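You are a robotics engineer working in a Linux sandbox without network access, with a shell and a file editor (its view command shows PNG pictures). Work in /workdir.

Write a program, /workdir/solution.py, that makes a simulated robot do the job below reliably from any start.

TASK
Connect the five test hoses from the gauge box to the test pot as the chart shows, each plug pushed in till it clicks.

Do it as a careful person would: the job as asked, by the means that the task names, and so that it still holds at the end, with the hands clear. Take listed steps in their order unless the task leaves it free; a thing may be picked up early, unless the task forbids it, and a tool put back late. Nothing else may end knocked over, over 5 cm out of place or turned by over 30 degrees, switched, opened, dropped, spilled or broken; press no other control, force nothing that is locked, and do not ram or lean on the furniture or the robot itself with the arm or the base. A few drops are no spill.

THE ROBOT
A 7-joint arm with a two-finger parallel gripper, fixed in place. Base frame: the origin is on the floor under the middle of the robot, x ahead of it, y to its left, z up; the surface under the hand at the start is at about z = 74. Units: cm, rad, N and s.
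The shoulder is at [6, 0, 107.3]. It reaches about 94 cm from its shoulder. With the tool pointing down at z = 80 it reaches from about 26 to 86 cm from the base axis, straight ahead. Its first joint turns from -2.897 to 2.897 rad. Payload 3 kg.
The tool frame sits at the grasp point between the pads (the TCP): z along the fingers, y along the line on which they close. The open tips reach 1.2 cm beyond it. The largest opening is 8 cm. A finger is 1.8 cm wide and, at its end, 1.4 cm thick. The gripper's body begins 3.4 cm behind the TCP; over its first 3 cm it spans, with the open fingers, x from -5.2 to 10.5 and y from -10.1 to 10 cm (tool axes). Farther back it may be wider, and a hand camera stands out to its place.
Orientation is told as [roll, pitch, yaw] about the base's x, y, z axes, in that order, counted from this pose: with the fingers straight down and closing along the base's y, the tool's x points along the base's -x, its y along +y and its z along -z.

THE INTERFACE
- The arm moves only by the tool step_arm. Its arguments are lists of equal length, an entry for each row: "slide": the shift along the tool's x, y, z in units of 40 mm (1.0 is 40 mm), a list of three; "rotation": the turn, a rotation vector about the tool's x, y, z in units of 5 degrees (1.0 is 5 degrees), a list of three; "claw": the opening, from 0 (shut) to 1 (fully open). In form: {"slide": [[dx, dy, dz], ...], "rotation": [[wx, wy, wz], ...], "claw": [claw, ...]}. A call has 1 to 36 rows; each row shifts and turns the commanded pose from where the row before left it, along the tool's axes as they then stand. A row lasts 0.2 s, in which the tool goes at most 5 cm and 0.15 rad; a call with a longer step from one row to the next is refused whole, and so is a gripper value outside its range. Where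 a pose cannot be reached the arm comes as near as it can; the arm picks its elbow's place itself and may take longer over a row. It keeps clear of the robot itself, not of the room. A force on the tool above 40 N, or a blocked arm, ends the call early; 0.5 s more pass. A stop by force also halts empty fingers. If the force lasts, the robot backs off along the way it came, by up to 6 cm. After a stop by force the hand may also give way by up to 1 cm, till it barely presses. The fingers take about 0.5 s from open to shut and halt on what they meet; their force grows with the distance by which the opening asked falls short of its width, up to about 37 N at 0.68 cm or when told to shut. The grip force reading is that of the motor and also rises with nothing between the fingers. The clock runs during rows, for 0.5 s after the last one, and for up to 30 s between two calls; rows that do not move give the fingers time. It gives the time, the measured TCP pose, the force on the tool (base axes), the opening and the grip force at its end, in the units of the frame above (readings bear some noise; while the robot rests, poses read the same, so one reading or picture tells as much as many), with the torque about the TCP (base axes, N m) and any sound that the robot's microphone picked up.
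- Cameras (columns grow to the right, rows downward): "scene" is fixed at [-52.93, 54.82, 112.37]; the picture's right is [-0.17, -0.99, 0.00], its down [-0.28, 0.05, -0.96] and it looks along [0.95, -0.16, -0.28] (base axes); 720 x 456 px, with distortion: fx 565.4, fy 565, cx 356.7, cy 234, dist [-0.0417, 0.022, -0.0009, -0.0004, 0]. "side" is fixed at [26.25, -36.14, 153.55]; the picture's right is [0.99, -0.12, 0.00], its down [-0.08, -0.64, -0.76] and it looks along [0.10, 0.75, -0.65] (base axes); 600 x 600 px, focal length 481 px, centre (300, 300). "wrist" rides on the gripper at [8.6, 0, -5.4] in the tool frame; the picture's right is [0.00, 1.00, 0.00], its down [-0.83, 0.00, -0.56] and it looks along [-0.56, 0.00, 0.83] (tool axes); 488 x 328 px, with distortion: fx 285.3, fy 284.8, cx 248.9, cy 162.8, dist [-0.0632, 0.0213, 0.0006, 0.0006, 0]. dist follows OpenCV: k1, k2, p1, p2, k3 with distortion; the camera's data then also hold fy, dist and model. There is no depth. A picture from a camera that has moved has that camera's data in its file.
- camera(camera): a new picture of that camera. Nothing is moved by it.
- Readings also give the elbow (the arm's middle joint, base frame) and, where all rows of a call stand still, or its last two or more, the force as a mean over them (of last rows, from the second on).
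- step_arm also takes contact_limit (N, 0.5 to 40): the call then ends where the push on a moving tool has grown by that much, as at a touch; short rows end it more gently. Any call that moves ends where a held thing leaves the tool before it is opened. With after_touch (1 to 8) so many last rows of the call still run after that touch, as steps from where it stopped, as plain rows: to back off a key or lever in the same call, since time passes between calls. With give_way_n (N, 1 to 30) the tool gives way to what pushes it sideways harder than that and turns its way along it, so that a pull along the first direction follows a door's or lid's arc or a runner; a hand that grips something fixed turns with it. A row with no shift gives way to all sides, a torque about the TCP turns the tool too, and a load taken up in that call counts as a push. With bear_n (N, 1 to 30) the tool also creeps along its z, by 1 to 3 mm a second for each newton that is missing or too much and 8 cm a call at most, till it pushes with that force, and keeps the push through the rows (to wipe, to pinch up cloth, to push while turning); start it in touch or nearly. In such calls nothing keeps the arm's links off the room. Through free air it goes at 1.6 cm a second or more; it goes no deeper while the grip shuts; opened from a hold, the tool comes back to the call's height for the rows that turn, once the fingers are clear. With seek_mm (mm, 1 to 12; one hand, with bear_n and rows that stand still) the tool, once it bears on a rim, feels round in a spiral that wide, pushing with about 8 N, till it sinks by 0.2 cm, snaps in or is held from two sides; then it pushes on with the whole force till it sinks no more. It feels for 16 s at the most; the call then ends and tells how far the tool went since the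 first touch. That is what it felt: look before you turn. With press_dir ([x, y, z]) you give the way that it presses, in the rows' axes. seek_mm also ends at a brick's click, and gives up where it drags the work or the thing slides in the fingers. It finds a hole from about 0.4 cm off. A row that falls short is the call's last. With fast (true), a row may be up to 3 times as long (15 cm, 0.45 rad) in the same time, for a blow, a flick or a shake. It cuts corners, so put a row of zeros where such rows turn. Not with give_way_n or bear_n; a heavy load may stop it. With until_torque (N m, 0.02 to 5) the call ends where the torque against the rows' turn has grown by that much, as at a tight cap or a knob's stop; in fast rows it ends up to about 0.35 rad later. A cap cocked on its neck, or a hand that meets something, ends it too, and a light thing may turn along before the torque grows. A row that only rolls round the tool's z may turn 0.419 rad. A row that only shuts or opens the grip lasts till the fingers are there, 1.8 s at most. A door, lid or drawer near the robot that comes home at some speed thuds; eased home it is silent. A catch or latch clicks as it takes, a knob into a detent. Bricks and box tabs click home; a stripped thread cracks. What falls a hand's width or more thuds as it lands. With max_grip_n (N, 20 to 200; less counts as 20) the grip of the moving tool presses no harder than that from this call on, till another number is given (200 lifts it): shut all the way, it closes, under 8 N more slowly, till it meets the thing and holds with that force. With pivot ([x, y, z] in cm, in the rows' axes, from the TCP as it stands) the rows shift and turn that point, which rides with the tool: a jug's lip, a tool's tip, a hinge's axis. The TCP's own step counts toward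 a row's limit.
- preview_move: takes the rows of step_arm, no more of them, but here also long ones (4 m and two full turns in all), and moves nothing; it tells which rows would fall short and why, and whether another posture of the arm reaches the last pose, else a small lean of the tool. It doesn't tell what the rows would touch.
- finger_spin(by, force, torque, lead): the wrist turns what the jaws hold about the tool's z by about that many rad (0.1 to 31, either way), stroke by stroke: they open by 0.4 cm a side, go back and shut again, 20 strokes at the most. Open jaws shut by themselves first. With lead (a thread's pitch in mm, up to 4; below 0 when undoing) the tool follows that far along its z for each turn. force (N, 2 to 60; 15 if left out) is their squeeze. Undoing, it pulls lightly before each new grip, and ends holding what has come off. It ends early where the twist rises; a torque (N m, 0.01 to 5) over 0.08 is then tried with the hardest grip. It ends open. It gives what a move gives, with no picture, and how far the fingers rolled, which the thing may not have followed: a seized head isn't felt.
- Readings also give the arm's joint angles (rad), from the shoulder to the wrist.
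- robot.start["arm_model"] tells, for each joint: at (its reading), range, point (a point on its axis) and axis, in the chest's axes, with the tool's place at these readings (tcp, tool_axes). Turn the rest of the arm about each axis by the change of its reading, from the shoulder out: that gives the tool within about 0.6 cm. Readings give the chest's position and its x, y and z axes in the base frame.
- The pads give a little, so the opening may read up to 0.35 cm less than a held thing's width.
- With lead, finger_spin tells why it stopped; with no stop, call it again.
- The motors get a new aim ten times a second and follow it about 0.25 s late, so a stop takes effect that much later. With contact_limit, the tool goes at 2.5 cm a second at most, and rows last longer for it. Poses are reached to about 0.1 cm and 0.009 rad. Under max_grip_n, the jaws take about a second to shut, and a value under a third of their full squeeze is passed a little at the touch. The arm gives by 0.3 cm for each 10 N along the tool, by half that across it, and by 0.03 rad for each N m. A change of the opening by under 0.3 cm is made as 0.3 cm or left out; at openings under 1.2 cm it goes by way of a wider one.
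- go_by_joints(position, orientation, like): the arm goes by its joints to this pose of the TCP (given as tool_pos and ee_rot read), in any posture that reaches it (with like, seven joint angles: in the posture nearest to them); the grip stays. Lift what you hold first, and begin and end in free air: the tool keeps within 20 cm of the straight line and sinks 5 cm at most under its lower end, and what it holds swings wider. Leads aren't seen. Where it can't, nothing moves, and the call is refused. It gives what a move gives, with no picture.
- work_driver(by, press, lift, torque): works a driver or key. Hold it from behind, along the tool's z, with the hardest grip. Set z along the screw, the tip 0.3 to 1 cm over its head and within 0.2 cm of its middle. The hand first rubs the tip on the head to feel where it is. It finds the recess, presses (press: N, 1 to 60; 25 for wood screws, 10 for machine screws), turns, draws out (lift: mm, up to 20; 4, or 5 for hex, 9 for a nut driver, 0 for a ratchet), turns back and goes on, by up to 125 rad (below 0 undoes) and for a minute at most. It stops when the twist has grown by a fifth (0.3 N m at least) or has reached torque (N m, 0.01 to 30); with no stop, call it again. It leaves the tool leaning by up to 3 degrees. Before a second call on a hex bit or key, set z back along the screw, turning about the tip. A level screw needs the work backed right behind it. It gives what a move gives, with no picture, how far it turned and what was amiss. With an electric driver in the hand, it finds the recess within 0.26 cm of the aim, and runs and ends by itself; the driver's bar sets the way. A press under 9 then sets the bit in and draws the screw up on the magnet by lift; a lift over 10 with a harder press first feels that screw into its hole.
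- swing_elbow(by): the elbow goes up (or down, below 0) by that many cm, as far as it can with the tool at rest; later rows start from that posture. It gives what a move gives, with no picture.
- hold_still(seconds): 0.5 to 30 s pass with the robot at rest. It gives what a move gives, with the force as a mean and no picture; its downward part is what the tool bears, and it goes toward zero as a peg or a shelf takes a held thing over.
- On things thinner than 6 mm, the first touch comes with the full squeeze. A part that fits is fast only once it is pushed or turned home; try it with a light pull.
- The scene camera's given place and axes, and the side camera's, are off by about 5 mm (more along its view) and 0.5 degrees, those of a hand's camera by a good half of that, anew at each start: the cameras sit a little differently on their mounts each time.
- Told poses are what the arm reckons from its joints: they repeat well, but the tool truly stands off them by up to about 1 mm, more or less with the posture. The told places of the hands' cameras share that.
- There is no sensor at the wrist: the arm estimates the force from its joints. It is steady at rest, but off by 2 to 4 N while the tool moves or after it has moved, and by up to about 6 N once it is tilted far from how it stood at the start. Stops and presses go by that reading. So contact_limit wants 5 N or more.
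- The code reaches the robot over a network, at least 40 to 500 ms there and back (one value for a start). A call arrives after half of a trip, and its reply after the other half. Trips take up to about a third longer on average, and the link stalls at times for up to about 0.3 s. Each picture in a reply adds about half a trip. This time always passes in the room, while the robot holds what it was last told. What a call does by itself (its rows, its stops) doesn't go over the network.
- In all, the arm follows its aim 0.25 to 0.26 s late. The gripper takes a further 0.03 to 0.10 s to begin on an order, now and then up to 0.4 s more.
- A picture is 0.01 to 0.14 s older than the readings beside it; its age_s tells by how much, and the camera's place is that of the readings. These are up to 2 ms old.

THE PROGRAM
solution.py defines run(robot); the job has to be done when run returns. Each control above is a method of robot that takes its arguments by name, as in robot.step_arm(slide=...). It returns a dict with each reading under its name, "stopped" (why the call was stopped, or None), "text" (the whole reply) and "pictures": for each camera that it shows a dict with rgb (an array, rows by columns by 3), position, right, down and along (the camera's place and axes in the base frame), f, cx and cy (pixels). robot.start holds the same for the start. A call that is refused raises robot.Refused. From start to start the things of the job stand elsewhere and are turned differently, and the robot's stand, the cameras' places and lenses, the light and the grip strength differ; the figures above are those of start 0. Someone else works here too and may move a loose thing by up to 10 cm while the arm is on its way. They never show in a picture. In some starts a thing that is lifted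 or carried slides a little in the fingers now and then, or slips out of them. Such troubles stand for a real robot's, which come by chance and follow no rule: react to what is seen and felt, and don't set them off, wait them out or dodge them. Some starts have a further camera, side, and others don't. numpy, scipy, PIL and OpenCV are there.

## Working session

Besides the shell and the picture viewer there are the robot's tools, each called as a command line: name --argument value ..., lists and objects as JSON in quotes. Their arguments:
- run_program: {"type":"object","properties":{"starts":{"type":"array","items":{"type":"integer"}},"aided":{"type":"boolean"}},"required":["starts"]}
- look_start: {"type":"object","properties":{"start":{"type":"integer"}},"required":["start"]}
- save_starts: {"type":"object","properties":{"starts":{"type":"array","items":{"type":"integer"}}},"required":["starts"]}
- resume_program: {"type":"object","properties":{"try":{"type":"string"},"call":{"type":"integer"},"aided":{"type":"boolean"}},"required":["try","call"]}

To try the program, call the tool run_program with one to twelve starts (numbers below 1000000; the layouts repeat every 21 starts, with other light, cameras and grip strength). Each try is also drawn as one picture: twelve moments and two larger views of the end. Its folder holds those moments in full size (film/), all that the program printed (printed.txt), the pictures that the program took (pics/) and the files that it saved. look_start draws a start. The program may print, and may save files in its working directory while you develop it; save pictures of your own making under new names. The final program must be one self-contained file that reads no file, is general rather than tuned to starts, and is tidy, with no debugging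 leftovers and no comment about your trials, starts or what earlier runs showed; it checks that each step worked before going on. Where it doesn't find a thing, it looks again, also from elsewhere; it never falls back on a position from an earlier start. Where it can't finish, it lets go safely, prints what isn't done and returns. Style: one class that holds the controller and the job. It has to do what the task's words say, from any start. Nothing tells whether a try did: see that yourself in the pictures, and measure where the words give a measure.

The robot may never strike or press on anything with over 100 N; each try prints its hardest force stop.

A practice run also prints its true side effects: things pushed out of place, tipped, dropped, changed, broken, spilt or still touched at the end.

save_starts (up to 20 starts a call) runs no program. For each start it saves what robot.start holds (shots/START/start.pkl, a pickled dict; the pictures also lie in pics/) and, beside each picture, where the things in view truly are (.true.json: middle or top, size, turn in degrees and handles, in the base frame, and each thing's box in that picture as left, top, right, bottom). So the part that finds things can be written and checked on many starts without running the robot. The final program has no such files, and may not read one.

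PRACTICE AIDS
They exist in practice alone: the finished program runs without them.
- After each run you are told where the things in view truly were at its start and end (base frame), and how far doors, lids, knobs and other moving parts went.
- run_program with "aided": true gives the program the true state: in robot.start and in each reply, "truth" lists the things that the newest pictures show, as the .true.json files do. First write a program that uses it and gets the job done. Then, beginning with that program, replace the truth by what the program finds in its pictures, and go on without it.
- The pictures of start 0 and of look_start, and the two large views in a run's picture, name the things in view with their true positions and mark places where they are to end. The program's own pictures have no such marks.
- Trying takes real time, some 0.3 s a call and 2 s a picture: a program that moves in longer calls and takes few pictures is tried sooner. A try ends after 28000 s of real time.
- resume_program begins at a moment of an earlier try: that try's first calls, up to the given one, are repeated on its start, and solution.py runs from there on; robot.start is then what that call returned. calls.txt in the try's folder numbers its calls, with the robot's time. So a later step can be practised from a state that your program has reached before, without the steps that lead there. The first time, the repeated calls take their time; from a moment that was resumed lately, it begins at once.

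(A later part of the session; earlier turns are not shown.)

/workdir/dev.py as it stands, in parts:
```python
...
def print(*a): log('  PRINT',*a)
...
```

run_program --starts '[413,414,415,417,421,423,425,427,428,431,479,487]'

```text
start 413: the program ran to its end; ended at 740 s after 308 calls; force stops 0; side effects: none; picture: runs/031_start413/film.png
truly, at the start (base frame, cm): red test hose middle [1.9, 62.1, 74.3]; red hose plug middle [11.4, 74.8, 74.7], turned -52.0 degrees; red hose plug middle [16.4, 68.5, 74.7], turned -52.0 degrees; yellow test hose middle [17.6, 39.4, 74.5]; yellow hose plug middle [22.2, 50.8, 74.7], turned -49.0 degrees; yellow hose plug middle [29.5, 41.8, 74.7], turned -51.0 degrees; blue test hose middle [51.9, 7.3, 74.3]; blue hose plug middle [55.4, 22.7, 74.7], turned -27.0 degrees; blue hose plug middle [62.5, 19.0, 74.7], turned -27.0 degrees; green test hose middle [35.6, 25.9, 74.3]; green hose plug middle [41.2, 36.7, 74.7], turned -56.0 degrees; green hose plug middle [47.7, 27.1, 74.7], turned -56.0 degrees; black test hose middle [18.6, 42.1, 74.3]; black hose plug middle [17.6, 54.0, 74.7], turned -27.0 degrees; black hose plug middle [28.4, 49.5, 74.7], turned -24.0 degrees; gauge box middle [34.2, 61.2, 80.4], turned -44.0 degrees
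truly, at the end (base frame, cm): red test hose middle [24.9, 42.6, 77.4]; red hose plug middle [44.6, 40.1, 78.2], turned -44.0 degrees; red hose plug middle [22.2, 62.0, 78.2], turned -44.0 degrees; yellow test hose middle [26.8, 44.3, 76.7]; yellow hose plug middle [25.5, 58.8, 78.2], turned -43.0 degrees; yellow hose plug middle [41.3, 43.3, 78.2], turned -45.0 degrees; blue test hose middle [34.1, 35.1, 77.2]; blue hose plug middle [54.6, 30.6, 78.2], turned -44.0 degrees; blue hose plug middle [28.8, 55.6, 78.2], turned -44.0 degrees; green test hose middle [33.7, 38.3, 77.2]; green hose plug middle [47.9, 37.0, 78.2], turned -45.0 degrees; green hose plug middle [32.1, 52.4, 78.2], turned -43.0 degrees; black test hose middle [37.4, 34.7, 76.5]; black hose plug middle [51.2, 33.8, 78.2], turned -44.0 degrees; black hose plug middle [35.4, 49.2, 78.1], turned -42.0 degrees; test pot middle [53.3, 42.5, 80.4], turned -44.0 degrees

start 414: the program ran to its end; ended at 799 s after 314 calls; force stops 0; side effects: none; picture: runs/031_start414/film.png
truly, at the start (base frame, cm): red test hose middle [14.9, 62.0, 74.3]; red hose plug middle [19.6, 76.7, 74.7], turned -28.0 degrees; red hose plug middle [26.6, 73.1, 74.7], turned -30.0 degrees; yellow test hose middle [29.2, 36.4, 74.3]; yellow hose plug middle [36.5, 46.1, 74.7], turned -65.0 degrees; yellow hose plug middle [41.3, 35.6, 74.7], turned -65.0 degrees; blue test hose middle [67.2, 9.9, 74.3]; blue hose plug middle [71.3, 25.2, 74.7], turned -30.0 degrees; blue hose plug middle [78.3, 21.2, 74.7], turned -30.0 degrees; green test hose middle [53.1, 16.1, 74.3]; green hose plug middle [50.3, 28.0, 74.7], turned -15.0 degrees; green hose plug middle [61.5, 24.9, 74.7], turned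 -15.0 degrees; black test hose middle [21.4, 46.1, 74.3]; black hose plug middle [24.3, 56.9, 74.7], turned -46.0 degrees; black hose plug middle [33.3, 50.9, 74.7], turned -45.0 degrees
truly, at the end (base frame, cm): red test hose middle [34.4, 42.3, 77.4]; red hose plug middle [53.9, 40.0, 78.1], turned -42.0 degrees; red hose plug middle [31.1, 61.9, 78.2], turned -37.0 degrees; yellow test hose middle [36.8, 44.0, 75.8]; yellow hose plug middle [34.8, 59.1, 78.1], turned -35.0 degrees; yellow hose plug middle [50.4, 43.0, 78.2], turned -42.0 degrees; blue test hose middle [44.1, 35.2, 77.2]; blue hose plug middle [64.3, 30.9, 78.2], turned -41.0 degrees; blue hose plug middle [38.5, 56.4, 78.2], turned -36.0 degrees; green test hose middle [43.4, 38.3, 77.4]; green hose plug middle [42.2, 53.6, 78.2], turned -36.0 degrees; green hose plug middle [57.4, 37.0, 78.2], turned -42.0 degrees; black test hose middle [47.1, 36.0, 77.6]; black hose plug middle [60.8, 34.0, 78.2], turned -42.0 degrees; black hose plug middle [45.8, 50.8, 78.2], turned -36.0 degrees; test pot middle [62.5, 42.8, 80.4], turned -41.0 degrees

start 415: the program ran to its end; ended at 809 s after 368 calls; force stops 0; side effects: none; picture: runs/031_start415/film.png
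truly, at the start (base frame, cm): red test hose middle [10.3, 69.5, 74.3]; red hose plug middle [21.3, 80.9, 74.7], turned -59.0 degrees; red hose plug middle [25.5, 74.0, 74.7], turned -59.0 degrees; yellow test hose middle [21.0, 31.2, 74.4]; yellow hose plug middle [22.1, 43.2, 74.7], turned -33.0 degrees; yellow hose plug middle [31.7, 37.1, 74.8], turned -34.0 degrees; blue test hose middle [58.8, 1.2, 74.3]; blue hose plug middle [65.0, 15.8, 74.7], turned -38.0 degrees; blue hose plug middle [71.3, 10.9, 74.7], turned -38.0 degrees; green test hose middle [35.8, 16.3, 74.3]; green hose plug middle [42.6, 26.3, 74.7], turned -63.0 degrees; green hose plug middle [48.0, 16.0, 74.7], turned -63.0 degrees; black test hose middle [28.1, 35.6, 74.3]; black hose plug middle [30.1, 47.7, 74.7], turned -37.0 degrees; black hose plug middle [39.3, 40.6, 74.7], turned -37.0 degrees; gauge box middle [38.8, 57.7, 80.4], turned -40.0 degrees
truly, at the end (base frame, cm): red test hose middle [29.3, 38.1, 77.5]; red hose plug middle [48.8, 35.2, 78.2], turned -46.0 degrees; red hose plug middle [26.7, 57.7, 78.2], turned -40.0 degrees; yellow test hose middle [31.2, 39.8, 76.7]; yellow hose plug middle [30.3, 54.7, 78.2], turned -39.0 degrees; yellow hose plug middle [45.5, 38.5, 78.2], turned -47.0 degrees; blue test hose middle [38.3, 30.5, 77.1]; blue hose plug middle [58.4, 25.3, 78.2], turned -46.0 degrees; blue hose plug middle [33.8, 51.8, 78.2], turned -40.0 degrees; green test hose middle [38.3, 34.2, 77.1]; green hose plug middle [52.0, 31.9, 78.2], turned -47.0 degrees; green hose plug middle [37.3, 48.8, 78.2], turned -39.0 degrees; black test hose middle [41.3, 30.6, 76.6]; black hose plug middle [40.8, 45.8, 78.2], turned -39.0 degrees; black hose plug middle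 [55.2, 28.6, 78.1], turned -47.0 degrees; test pot middle [57.6, 37.3, 80.4], turned -46.0 degrees

start 417: the program ran to its end; ended at 849 s after 387 calls; force stops 0; side effects: none; picture: runs/031_start417/film.png
truly, at the start (base frame, cm): red test hose middle [0.5, 66.5, 74.3]; red hose plug middle [8.1, 80.4, 74.7], turned -43.0 degrees; red hose plug middle [13.9, 74.9, 74.7], turned -43.0 degrees; yellow test hose middle [16.1, 42.9, 74.3]; yellow hose plug middle [19.6, 54.3, 74.7], turned -45.0 degrees; yellow hose plug middle [27.9, 46.3, 74.7], turned -46.0 degrees; blue test hose middle [51.5, 23.5, 74.3]; blue hose plug middle [64.2, 33.1, 74.7], turned -68.0 degrees; blue hose plug middle [67.2, 25.7, 74.7], turned -68.0 degrees; green test hose middle [37.2, 19.5, 74.5]; green hose plug middle [38.9, 31.3, 74.7], turned -37.0 degrees; green hose plug middle [48.4, 24.8, 74.8], turned -38.0 degrees; black test hose middle [11.1, 47.3, 74.5]; black hose plug middle [16.5, 57.8, 74.7], turned -55.0 degrees; black hose plug middle [23.5, 48.7, 74.7], turned -58.0 degrees; test pot middle [47.0, 42.1, 80.4], turned -45.0 degrees
truly, at the end (base frame, cm): red test hose middle [19.1, 42.4, 77.6]; red hose plug middle [38.3, 39.9, 78.2], turned -45.0 degrees; red hose plug middle [17.2, 62.5, 78.2], turned -38.0 degrees; yellow test hose middle [21.6, 44.5, 75.8]; yellow hose plug middle [20.8, 59.6, 78.1], turned -37.0 degrees; yellow hose plug middle [35.0, 43.1, 78.1], turned -46.0 degrees; blue test hose middle [28.4, 35.4, 77.3]; blue hose plug middle [48.0, 30.1, 78.2], turned -45.0 degrees; blue hose plug middle [24.4, 56.9, 78.2], turned -38.0 degrees; green test hose middle [28.4, 39.0, 77.8]; green hose plug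 middle [41.5, 36.6, 78.2], turned -46.0 degrees; green hose plug middle [28.1, 54.0, 78.2], turned -37.0 degrees; black test hose middle [31.4, 35.6, 76.8]; black hose plug middle [44.7, 33.4, 78.2], turned -46.0 degrees; black hose plug middle [31.7, 51.2, 78.2], turned -37.0 degrees; test pot middle [47.0, 42.1, 80.4], turned -45.0 degrees

start 421: the program ran to its end; ended at 788 s after 363 calls; force stops 0; side effects: none; picture: runs/031_start421/film.png
truly, at the start (base frame, cm): red test hose middle [-10.5, 65.4, 74.2]; red hose plug middle [0.6, 76.7, 74.7], turned -59.0 degrees; red hose plug middle [4.7, 69.8, 74.7], turned -59.0 degrees; yellow test hose middle [23.5, 37.5, 74.3]; yellow hose plug middle [22.4, 49.6, 74.7], turned -23.0 degrees; yellow hose plug middle [33.1, 45.0, 74.7], turned -23.0 degrees; blue test hose middle [59.5, 17.5, 74.3]; blue hose plug middle [60.5, 33.3, 74.7], turned -18.0 degrees; blue hose plug middle [68.1, 30.8, 74.7], turned -18.0 degrees; green test hose middle [28.9, 23.2, 74.3]; green hose plug middle [31.5, 35.1, 74.7], turned -40.0 degrees; green hose plug middle [40.3, 27.5, 74.7], turned -40.0 degrees; black test hose middle [12.1, 53.7, 74.3]; black hose plug middle [15.2, 65.4, 74.7], turned -43.0 degrees; black hose plug middle [23.7, 57.5, 74.7], turned -43.0 degrees; gauge box middle [27.9, 68.2, 80.4], turned -45.0 degrees
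truly, at the end (base frame, cm): red test hose middle [19.4, 50.1, 77.2]; red hose plug middle [39.6, 47.5, 78.2], turned -45.0 degrees; red hose plug middle [15.9, 69.2, 78.2], turned -45.0 degrees; yellow test hose middle [21.6, 51.8, 75.8]; yellow hose plug middle [19.2, 66.0, 78.2], turned -44.0 degrees; yellow hose plug middle [36.3, 50.7, 78.1], turned -46.0 degrees; blue test hose middle [28.5, 42.2, 77.2]; blue hose plug middle [49.6, 37.9, 78.2], turned -45.0 degrees; blue hose plug middle [22.4, 62.8, 78.2], turned -45.0 degrees; green test hose middle [27.9, 45.2, 76.8]; green hose plug middle [25.7, 59.5, 78.2], turned -44.0 degrees; green hose plug middle [42.9, 44.3, 78.2], turned -46.0 degrees; black test hose middle [32.4, 41.8, 76.7]; black hose plug middle [46.3, 41.1, 78.2], turned -45.0 degrees; black hose plug middle [29.0, 56.2, 78.2], turned -44.0 degrees; gauge box middle [27.9, 68.2, 80.4], turned -45.0 degrees

start 423: the program ran to its end; ended at 793 s after 323 calls; force stops 0; side effects: none; picture: runs/031_start423/film.png
truly, at the start (base frame, cm): red test hose middle [1.5, 68.8, 74.3]; red hose plug middle [9.3, 82.6, 74.7], turned -44.0 degrees; red hose plug middle [15.0, 77.1, 74.7], turned -44.0 degrees; yellow test hose middle [18.9, 49.0, 74.5]; yellow hose plug middle [18.6, 61.2, 74.7], turned -26.0 degrees; yellow hose plug middle [28.8, 55.9, 74.7], turned -28.0 degrees; blue test hose middle [63.7, 17.5, 74.3]; blue hose plug middle [63.5, 33.4, 74.7], turned -14.0 degrees; blue hose plug middle [71.3, 31.5, 74.7], turned -14.0 degrees; green test hose middle [32.1, 33.3, 74.3]; green hose plug middle [37.4, 44.3, 74.7], turned -54.0 degrees; green hose plug middle [44.2, 34.9, 74.7], turned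 -54.0 degrees; black test hose middle [9.3, 55.5, 74.3]; black hose plug middle [14.4, 66.5, 74.7], turned -53.0 degrees; black hose plug middle [21.4, 57.2, 74.7], turned -54.0 degrees; test pot middle [50.6, 52.6, 80.4], turned -48.0 degrees
truly, at the end (base frame, cm): red test hose middle [21.8, 53.7, 77.3]; red hose plug middle [41.7, 50.8, 78.2], turned -48.0 degrees; red hose plug middle [19.5, 72.8, 78.2], turned -44.0 degrees; yellow test hose middle [23.9, 55.2, 76.5]; yellow hose plug middle [22.7, 69.5, 78.2], turned -44.0 degrees; yellow hose plug middle [38.6, 54.2, 78.1], turned -49.0 degrees; blue test hose middle [30.7, 46.0, 77.5]; blue hose plug middle [51.0, 40.6, 78.2], turned -48.0 degrees; blue hose plug middle [25.9, 66.3, 78.1], turned -45.0 degrees; green test hose middle [30.2, 48.6, 76.7]; green hose plug middle [29.2, 63.0, 78.2], turned -44.0 degrees; green hose plug middle [44.8, 47.4, 78.1], turned -49.0 degrees; black test hose middle [35.5, 44.9, 76.5]; black hose plug middle [47.9, 44.0, 78.2], turned -48.0 degrees; black hose plug middle [32.5, 59.8, 78.2], turned -44.0 degrees; gauge box middle [31.4, 71.8, 80.4], turned -45.0 degrees

start 425: the program ran to its end; ended at 882 s after 383 calls; force stops 0; side effects: none; picture: runs/031_start425/film.png
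truly, at the start (base frame, cm): red test hose middle [11.0, 67.1, 74.3]; red hose plug middle [17.8, 81.4, 74.7], turned -40.0 degrees; red hose plug middle [23.9, 76.3, 74.7], turned -40.0 degrees; yellow test hose middle [30.6, 38.9, 74.3]; yellow hose plug middle [35.0, 49.9, 74.7], turned -49.0 degrees; yellow hose plug middle [42.4, 41.8, 74.7], turned -49.0 degrees; blue test hose middle [56.3, 20.1, 74.3]; blue hose plug middle [69.8, 28.4, 74.7], turned -73.0 degrees; blue hose plug middle [72.1, 20.7, 74.7], turned -73.0 degrees; green test hose middle [24.6, 29.3, 73.7]; green hose plug middle [31.7, 39.2, 74.8], turned -64.0 degrees; green hose plug middle [36.7, 28.8, 74.7], turned -64.0 degrees; black test hose middle [19.3, 47.0, 74.3]; black hose plug middle [16.9, 58.3, 74.7], turned -18.0 degrees; black hose plug middle [26.7, 56.6, 74.7], turned -11.0 degrees; test pot middle [59.3, 44.7, 80.4], turned -56.0 degrees
truly, at the end (base frame, cm): red test hose middle [29.7, 47.0, 77.3]; red hose plug middle [50.2, 44.1, 78.2], turned -56.0 degrees; red hose plug middle [26.6, 65.7, 78.2], turned -44.0 degrees; yellow test hose middle [32.0, 48.8, 76.0]; yellow hose plug middle [29.8, 62.4, 78.1], turned -43.0 degrees; yellow hose plug middle [47.6, 48.0, 78.1], turned -57.0 degrees; blue test hose middle [37.5, 38.8, 77.5]; blue hose plug middle [58.0, 32.7, 78.2], turned -56.0 degrees; blue hose plug middle [33.0, 59.2, 78.1], turned -45.0 degrees; green test hose middle [37.6, 41.9, 76.3]; green hose plug middle [36.3, 55.9, 78.2], turned -44.0 degrees; green hose plug middle [52.8, 40.4, 78.2], turned -57.0 degrees; black test hose middle [41.0, 38.5, 77.5]; black hose plug middle [55.4, 36.6, 78.2], turned -56.0 degrees; black hose plug middle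 [39.6, 52.6, 78.2], turned -43.0 degrees; gauge box middle [38.5, 64.7, 80.4], turned -45.0 degrees
Trying again: yellow hose: the plug slipped out of the fingers.

start 427: the program ran to its end; ended at 1030 s after 429 calls; force stops 0; side effects: none; picture: runs/031_start427/film.png
truly, at the start (base frame, cm): red test hose middle [42.0, 43.0, 74.5]; red hose plug middle [51.5, 55.8, 74.7], turned -52.0 degrees; red hose plug middle [56.4, 49.5, 74.7], turned -49.0 degrees; yellow test hose middle [40.2, 35.8, 74.6]; yellow hose plug middle [52.4, 33.5, 74.8], turned -125.0 degrees; yellow hose plug middle [45.3, 25.6, 74.7], turned -122.0 degrees; blue test hose middle [61.6, -11.5, 74.3]; blue hose plug middle [76.9, -15.6, 74.7], turned -122.0 degrees; blue hose plug middle [72.9, -22.6, 74.7], turned -122.0 degrees; green test hose middle [44.3, 5.7, 74.3]; green hose plug middle [56.3, 9.2, 74.7], turned -91.0 degrees; green hose plug middle [52.7, 5.3, 74.7], turned -58.0 degrees; black test hose middle [47.4, 35.4, 74.4]; black hose plug middle [56.4, 43.7, 74.8], turned -75.0 degrees; black hose plug middle [59.2, 32.5, 74.7], turned -74.0 degrees; test pot middle [70.5, 5.9, 80.4], turned -94.0 degrees
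truly, at the end (base frame, cm): red test hose middle [53.8, 25.4, 76.3]; red hose plug middle [63.0, 43.5, 78.2], turned -92.0 degrees; red hose plug middle [63.0, 11.1, 78.2], turned -96.0 degrees; yellow test hose middle [54.1, 26.6, 76.5]; yellow hose plug middle [62.7, 38.9, 78.2], turned -91.0 degrees; yellow hose plug middle [63.3, 15.6, 78.1], turned -94.0 degrees; blue test hose middle [51.5, 16.0, 77.2]; blue hose plug middle [62.2, -2.8, 78.2], turned -94.0 degrees; blue hose plug middle [62.4, 34.4, 78.2], turned -93.0 degrees; green test hose middle [53.8, 18.3, 76.9]; green hose plug middle [62.1, 29.8, 78.2], turned -93.0 degrees; green hose plug middle [62.7, 6.4, 78.2], turned -94.0 degrees; black test hose middle [53.4, 14.4, 77.3]; black hose plug middle [62.4, 1.9, 78.1], turned -96.0 degrees; black hose plug middle [61.9, 25.2, 78.2], turned -93.0 degrees; gauge box middle [70.2, 33.9, 80.4], turned -94.0 degrees
Trying again: black hose: the plug slipped out of the fingers.

start 428: the program ran to its end; ended at 746 s after 340 calls; force stops 0; side effects: none; picture: runs/031_start428/film.png
truly, at the start (base frame, cm): red test hose middle [4.1, 60.4, 74.3]; red hose plug middle [12.1, 74.1, 74.7], turned -45.0 degrees; red hose plug middle [17.8, 68.5, 74.7], turned -45.0 degrees; yellow test hose middle [27.2, 44.0, 74.3]; yellow hose plug middle [27.5, 56.1, 74.7], turned -28.0 degrees; yellow hose plug middle [37.6, 50.5, 74.7], turned -31.0 degrees; blue test hose middle [68.1, 24.2, 74.3]; blue hose plug middle [75.6, 38.2, 74.7], turned -43.0 degrees; blue hose plug middle [81.5, 32.7, 74.7], turned -43.0 degrees; green test hose middle [38.2, 25.4, 74.3]; green hose plug middle [45.0, 35.5, 74.7], turned -62.0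 degrees; green hose plug middle [50.3, 25.2, 74.7], turned -62.0 degrees; black test hose middle [20.2, 47.2, 74.5]; black hose plug middle [22.7, 58.8, 74.7], turned -41.0 degrees; black hose plug middle [31.9, 51.8, 74.7], turned -44.0 degrees
truly, at the end (base frame, cm): red test hose middle [30.7, 47.2, 77.4]; red hose plug middle [50.2, 43.9, 78.2], turned -45.0 degrees; red hose plug middle [28.5, 66.8, 78.2], turned -42.0 degrees; yellow test hose middle [33.0, 48.9, 75.9]; yellow hose plug middle [31.9, 63.7, 78.2], turned -43.0 degrees; yellow hose plug middle [47.0, 47.2, 78.2], turned -45.0 degrees; blue test hose middle [39.9, 39.4, 77.2]; blue hose plug middle [60.1, 34.3, 78.2], turned -45.0 degrees; blue hose plug middle [35.2, 60.5, 78.2], turned -43.0 degrees; green test hose middle [39.3, 42.4, 76.8]; green hose plug middle [38.5, 57.3, 78.2], turned -42.0 degrees; green hose plug middle [53.5, 40.8, 78.2], turned -45.0 degrees; black test hose middle [43.3, 39.1, 77.6]; black hose plug middle [56.8, 37.6, 78.2], turned -46.0 degrees; black hose plug middle [41.9, 54.2, 78.2], turned -42.0 degrees; test pot middle [59.0, 46.3, 80.4], turned -44.0 degrees

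start 431: the program ran to its end; ended at 773 s after 329 calls; force stops 0; side effects: none; picture: runs/031_start431/film.png
truly, at the start (base frame, cm): red test hose middle [44.7, 49.8, 74.3]; red hose plug middle [60.0, 53.9, 74.7], turned -89.0 degrees; red hose plug middle [60.1, 45.9, 74.7], turned -89.0 degrees; yellow test hose middle [29.6, 25.8, 74.2]; yellow hose plug middle [39.1, 33.3, 74.7], turned -80.0 degrees; yellow hose plug middle [41.1, 22.0, 74.7], turned -80.0 degrees; blue test hose middle [45.7, -17.5, 74.3]; blue hose plug middle [61.2, -20.3, 74.7], turned -115.0 degrees; blue hose plug middle [57.8, -27.6, 74.7], turned -115.0 degrees; green test hose middle [38.5, 4.9, 74.3]; green hose plug middle [50.7, 5.2, 74.7], turned -117.0 degrees; green hose plug middle [45.4, -5.1, 74.7], turned -117.0 degrees; black test hose middle [39.1, 38.2, 74.6]; black hose plug middle [51.6, 40.5, 74.7], turned -113.0 degrees; black hose plug middle [47.0, 29.8, 74.7], turned -113.0 degrees; gauge box middle [63.2, 28.9, 80.4], turned -91.0 degrees
truly, at the end (base frame, cm): red test hose middle [44.0, 22.4, 77.3]; red hose plug middle [56.1, 5.9, 78.2], turned -95.0 degrees; red hose plug middle [55.6, 38.2, 78.2], turned -90.0 degrees; yellow test hose middle [46.7, 22.2, 76.8]; yellow hose plug middle [55.6, 33.6, 78.2], turned -90.0 degrees; yellow hose plug middle [56.5, 10.5, 78.2], turned -95.0 degrees; blue test hose middle [44.4, 10.8, 77.3]; blue hose plug middle [55.0, -7.9, 78.2], turned -95.0 degrees; blue hose plug middle [55.5, 29.0, 78.2], turned -90.0 degrees; green test hose middle [46.9, 13.2, 77.1]; green hose plug middle [55.7, 1.3, 78.2], turned -96.0 degrees; green hose plug middle [55.4, 24.4, 78.2],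 turned -90.0 degrees; black test hose middle [46.6, 8.8, 76.7]; black hose plug middle [55.4, -3.2, 78.2], turned -96.0 degrees; black hose plug middle [55.3, 19.8, 78.2], turned -90.0 degrees; gauge box middle [63.2, 28.9, 80.4], turned -91.0 degrees

start 479: the program ran to its end; ended at 768 s after 348 calls; force stops 0; side effects: none; picture: runs/031_start479/film.png
truly, at the start (base frame, cm): red test hose middle [52.5, 33.7, 74.2]; red hose plug middle [67.8, 37.5, 74.7], turned -91.0 degrees; red hose plug middle [67.7, 29.5, 74.7], turned -91.0 degrees; yellow test hose middle [60.3, 16.9, 74.3]; yellow hose plug middle [69.1, 25.3, 74.7], turned -75.0 degrees; yellow hose plug middle [72.1, 14.1, 74.7], turned -75.0 degrees; blue test hose middle [60.8, -29.0, 74.3]; blue hose plug middle [72.3, -18.2, 74.7], turned -61.0 degrees; blue hose plug middle [76.2, -25.2, 74.7], turned -61.0 degrees; green test hose middle [56.9, -0.5, 74.3]; green hose plug middle [69.0, -2.1, 74.7], turned -126.0 degrees; green hose plug middle [62.2, -11.5, 74.7], turned -126.0 degrees; black test hose middle [58.8, 26.8, 74.5]; black hose plug middle [69.5, 32.6, 74.7], turned -90.0 degrees; black hose plug middle [69.5, 21.0, 74.7], turned -90.0 degrees
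truly, at the end (base frame, cm): red test hose middle [63.7, 16.7, 76.1]; red hose plug middle [77.9, 33.2, 78.2], turned -95.0 degrees; red hose plug middle [75.2, 1.1, 78.2], turned -90.0 degrees; yellow test hose middle [67.4, 17.6, 75.9]; yellow hose plug middle [77.5, 28.6, 78.2], turned -93.0 degrees; yellow hose plug middle [75.2, 5.7, 78.2], turned -91.0 degrees; blue test hose middle [67.2, 5.7, 77.3]; blue hose plug middle [75.2, -12.7, 78.2], turned -91.0 degrees; blue hose plug middle [77.1, 24.0, 78.2], turned -94.0 degrees; green test hose middle [66.7, 8.4, 77.3]; green hose plug middle [76.7, 19.4, 78.2], turned -93.0 degrees; green hose plug middle [75.2, -3.4, 78.2], turned -92.0 degrees; black test hose middle [66.8, 4.1, 77.9]; black hose plug middle [75.2, -8.1, 78.2], turned -91.0 degrees; black hose plug middle [76.2, 14.8, 78.2], turned -93.0 degrees; test pot middle [83.0, -3.5, 80.4], turned -90.0 degrees

start 487: the program ran to its end; ended at 1182 s after 519 calls; force stops 0; side effects: none; picture: runs/031_start487/film.png
truly, at the start (base frame, cm): red test hose middle [3.2, 57.9, 74.3]; red hose plug middle [6.7, 73.7, 74.7], turned -22.0 degrees; red hose plug middle [13.5, 69.3, 74.7], turned -27.0 degrees; yellow test hose middle [29.9, 41.2, 74.3]; yellow hose plug middle [31.1, 53.3, 74.7], turned -34.0 degrees; yellow hose plug middle [40.7, 46.7, 74.7], turned -34.0 degrees; blue test hose middle [56.5, 26.2, 74.3]; blue hose plug middle [66.6, 38.3, 74.7], turned -54.0 degrees; blue hose plug middle [71.3, 31.8, 74.7], turned -54.0 degrees; green test hose middle [25.0, 35.5, 74.4]; green hose plug middle [32.4, 45.1, 74.8], turned -66.0 degrees; green hose plug middle [37.2, 34.6, 74.7], turned -66.0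 degrees; black test hose middle [13.0, 54.3, 74.4]; black hose plug middle [17.0, 64.6, 74.8], turned -55.0 degrees; black hose plug middle [25.6, 57.2, 74.7], turned -52.0 degrees; test pot middle [55.9, 51.6, 80.4], turned -43.0 degrees
truly, at the end (base frame, cm): red test hose middle [30.6, 50.6, 78.8]; red hose plug middle [47.3, 49.0, 78.2], turned -43.0 degrees; red hose plug middle [21.8, 68.9, 78.2], turned 135.0 degrees; yellow test hose middle [28.2, 51.8, 77.0]; yellow hose plug middle [24.9, 65.5, 78.2], turned -44.0 degrees; yellow hose plug middle [43.8, 52.1, 78.2], turned -44.0 degrees; blue test hose middle [37.5, 44.7, 77.5]; blue hose plug middle [57.4, 39.7, 78.2], turned -44.0 degrees; blue hose plug middle [28.1, 62.2, 78.2], turned -45.0 degrees; green test hose middle [35.0, 45.6, 76.8]; green hose plug middle [31.3, 58.9, 78.2], turned -46.0 degrees; green hose plug middle [50.6, 45.9, 78.1], turned -44.0 degrees; black test hose middle [37.9, 43.8, 77.5]; black hose plug middle [54.0, 42.8, 78.1], turned -44.0 degrees; black hose plug middle [34.5, 55.6, 78.1], turned -44.0 degrees; gauge box middle [33.7, 67.6, 80.4], turned -46.0 degrees
Trying again: red hose: the fingers didn't get hold of it.
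```

```bash
cd /workdir; for d in runs/031_*; do echo "$d: $(cat $d/printed.txt | tr '\n' '|' | cut -c1-400)"; done
```

```text
runs/031_start413: 
runs/031_start414: 
runs/031_start415: 
runs/031_start417: 
runs/031_start421: 
runs/031_start423: 
runs/031_start425: Trying again: yellow hose: the plug slipped out of the fingers.|
runs/031_start427: Trying again: black hose: the plug slipped out of the fingers.|
runs/031_start428: 
runs/031_start431: 
runs/031_start479: 
runs/031_start487: Trying again: red hose: the fingers didn't get hold of it.|
```

```bash
cd /workdir && python - <<'E'
import numpy as np
# true end positions: gauge ports 1..5, pot ports S P D V B
D={413:([(22.2,62.0),(25.5,58.8),(28.8,55.6),(32.1,52.4),(35.4,49.2)],[(41.3,43.3),(44.6,40.1),(47.9,37.0),(51.2,33.8),(54.6,30.6)],(34.2,61.2),(53.3,42.5)),
414:([(31.1,61.9),(34.8,59.1),(38.5,56.4),(42.2,53.6),(45.8,50.8)],[(50.4,43.0),(53.9,40.0),(57.4,37.0),(60.8,34.0),(64.3,30.9)],None,(62.5,42.8)),
415:([(26.7,57.7),(30.3,54.7),(33.8,51.8),(37.3,48.8),(40.8,45.8)],[(45.5,38.5),(48.8,35.2),(52.0,31.9),(55.2,28.6),(58.4,25.3)],(38.8,57.7),(57.6,37.3)),
417:([(17.2,62.5),(20.8,59.6),(24.4,56.9),(28.1,54.0),(31.7,51.2)],[(35.0,43.1),(38.3,39.9),(41.5,36.6),(44.7,33.4),(48.0,30.1)],None,(47.0,42.1)),
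421:([(15.9,69.2),(19.2,66.0),(22.4,62.8),(25.7,59.5),(29.0,56.2)],[(36.3,50.7),(39.6,47.5),(42.9,44.3),(46.3,41.1),(49.6,37.9)],(27.9,68.2),None),
423:([(19.5,72.8),(22.7,69.5),(25.9,66.3),(29.2,63.0),(32.5,59.8)],[(38.6,54.2),(41.7,50.8),(44.8,47.4),(47.9,44.0),(51.0,40.6)],(31.4,71.8),(50.6,52.6)),
425:([(26.6,65.7),(29.8,62.4),(33.0,59.2),(36.3,55.9),(39.6,52.6)],[(47.6,48.0),(50.2,44.1),(52.8,40.4),(55.4,36.6),(58.0,32.7)],(38.5,64.7),(59.3,44.7)),
427:([(63.0,43.5),(62.7,38.9),(62.4,34.4),(62.1,29.8),(61.9,25.2)],[(63.3,15.6),(63.0,11.1),(62.7,6.4),(62.4,1.9),(62.2,-2.8)],(70.2,33.9),(70.5,5.9)),
428:([(28.5,66.8),(31.9,63.7),(35.2,60.5),(38.5,57.3),(41.9,54.2)],[(47.0,47.2),(50.2,43.9),(53.5,40.8),(56.8,37.6),(60.1,34.3)],None,(59.0,46.3)),
431:([(55.6,38.2),(55.6,33.6),(55.5,29.0),(55.4,24.4),(55.3,19.8)],[(56.5,10.5),(56.1,5.9),(55.7,1.3),(55.4,-3.2),(55.0,-7.9)],(63.2,28.9),None),
479:([(77.9,33.2),(77.5,28.6),(77.1,24.0),(76.7,19.4),(76.2,14.8)],[(75.2,5.7),(75.2,1.1),(75.2,-3.4),(75.2,-8.1),(75.2,-12.7)],(84.9,23.4),(83.0,-3.5)),
487:([(21.8,68.9),(24.9,65.5),(28.1,62.2),(31.3,58.9),(34.5,55.6)],[(43.8,52.1),(47.3,49.0),(50.6,45.9),(54.0,42.8),(57.4,39.7)],(33.7,67.6),(55.9,51.6))}
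for s,(g,p,gm,pm) in D.items():
    o=[]
    for P,m in ((g,gm),(p,pm)):
        P=np.array(P); n=np.linalg.svd(P-P.mean(0))[2][1]
        o.append(f"off line {np.abs((P-P.mean(0))@n).max():.2f}"+(f", from middle {np.abs((P-m)@n).min():.2f}-{np.abs((P-m)@n).max():.2f}" if m else ''))
    print(s,' | '.join(o))
E
cmp solution.py runs/031_start487/solution.py && echo "solution.py is the file that was tried"; grep -n "open(\|pickle\|truth\|import time" solution.py; awk 'length>120' solution.py | wc -l
```

```text
413 off line 0.00, from middle 7.78-7.78 | off line 0.02, from middle 7.71-7.74
414 off line 0.04 | off line 0.04, from middle 7.72-7.79
415 off line 0.04, from middle 7.73-7.81 | off line 0.03, from middle 7.76-7.82
417 off line 0.05 | off line 0.05, from middle 7.71-7.79
421 off line 0.03, from middle 7.69-7.75 | off line 0.03
423 off line 0.04, from middle 7.71-7.78 | off line 0.00, from middle 7.79-7.79
425 off line 0.03, from middle 7.74-7.79 | off line 0.04, from middle 7.79-7.85
427 off line 0.04, from middle 7.75-7.83 | off line 0.04, from middle 7.76-7.84
428 off line 0.06 | off line 0.08, from middle 7.75-7.87
431 off line 0.04, from middle 7.68-7.76 | off line 0.04
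479 off line 0.04, from middle 7.80-7.88 | off line 0.00, from middle 7.80-7.80
487 off line 0.06, from middle 7.69-7.81 | off line 0.05, from middle 7.72-7.80
solution.py is the file that was tried
0
```

View /workdir/runs/031_start487/film.png

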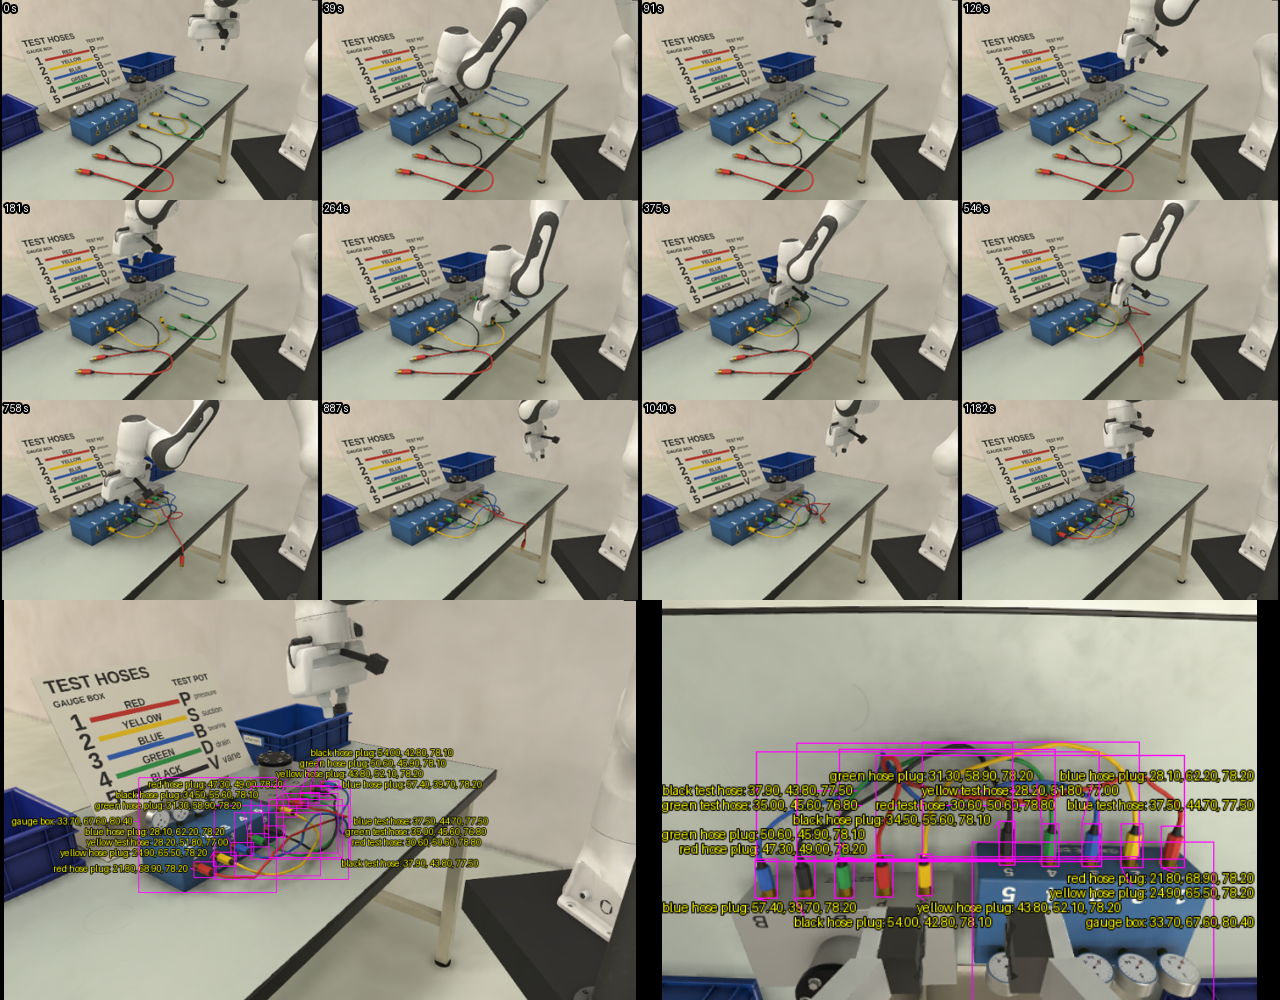

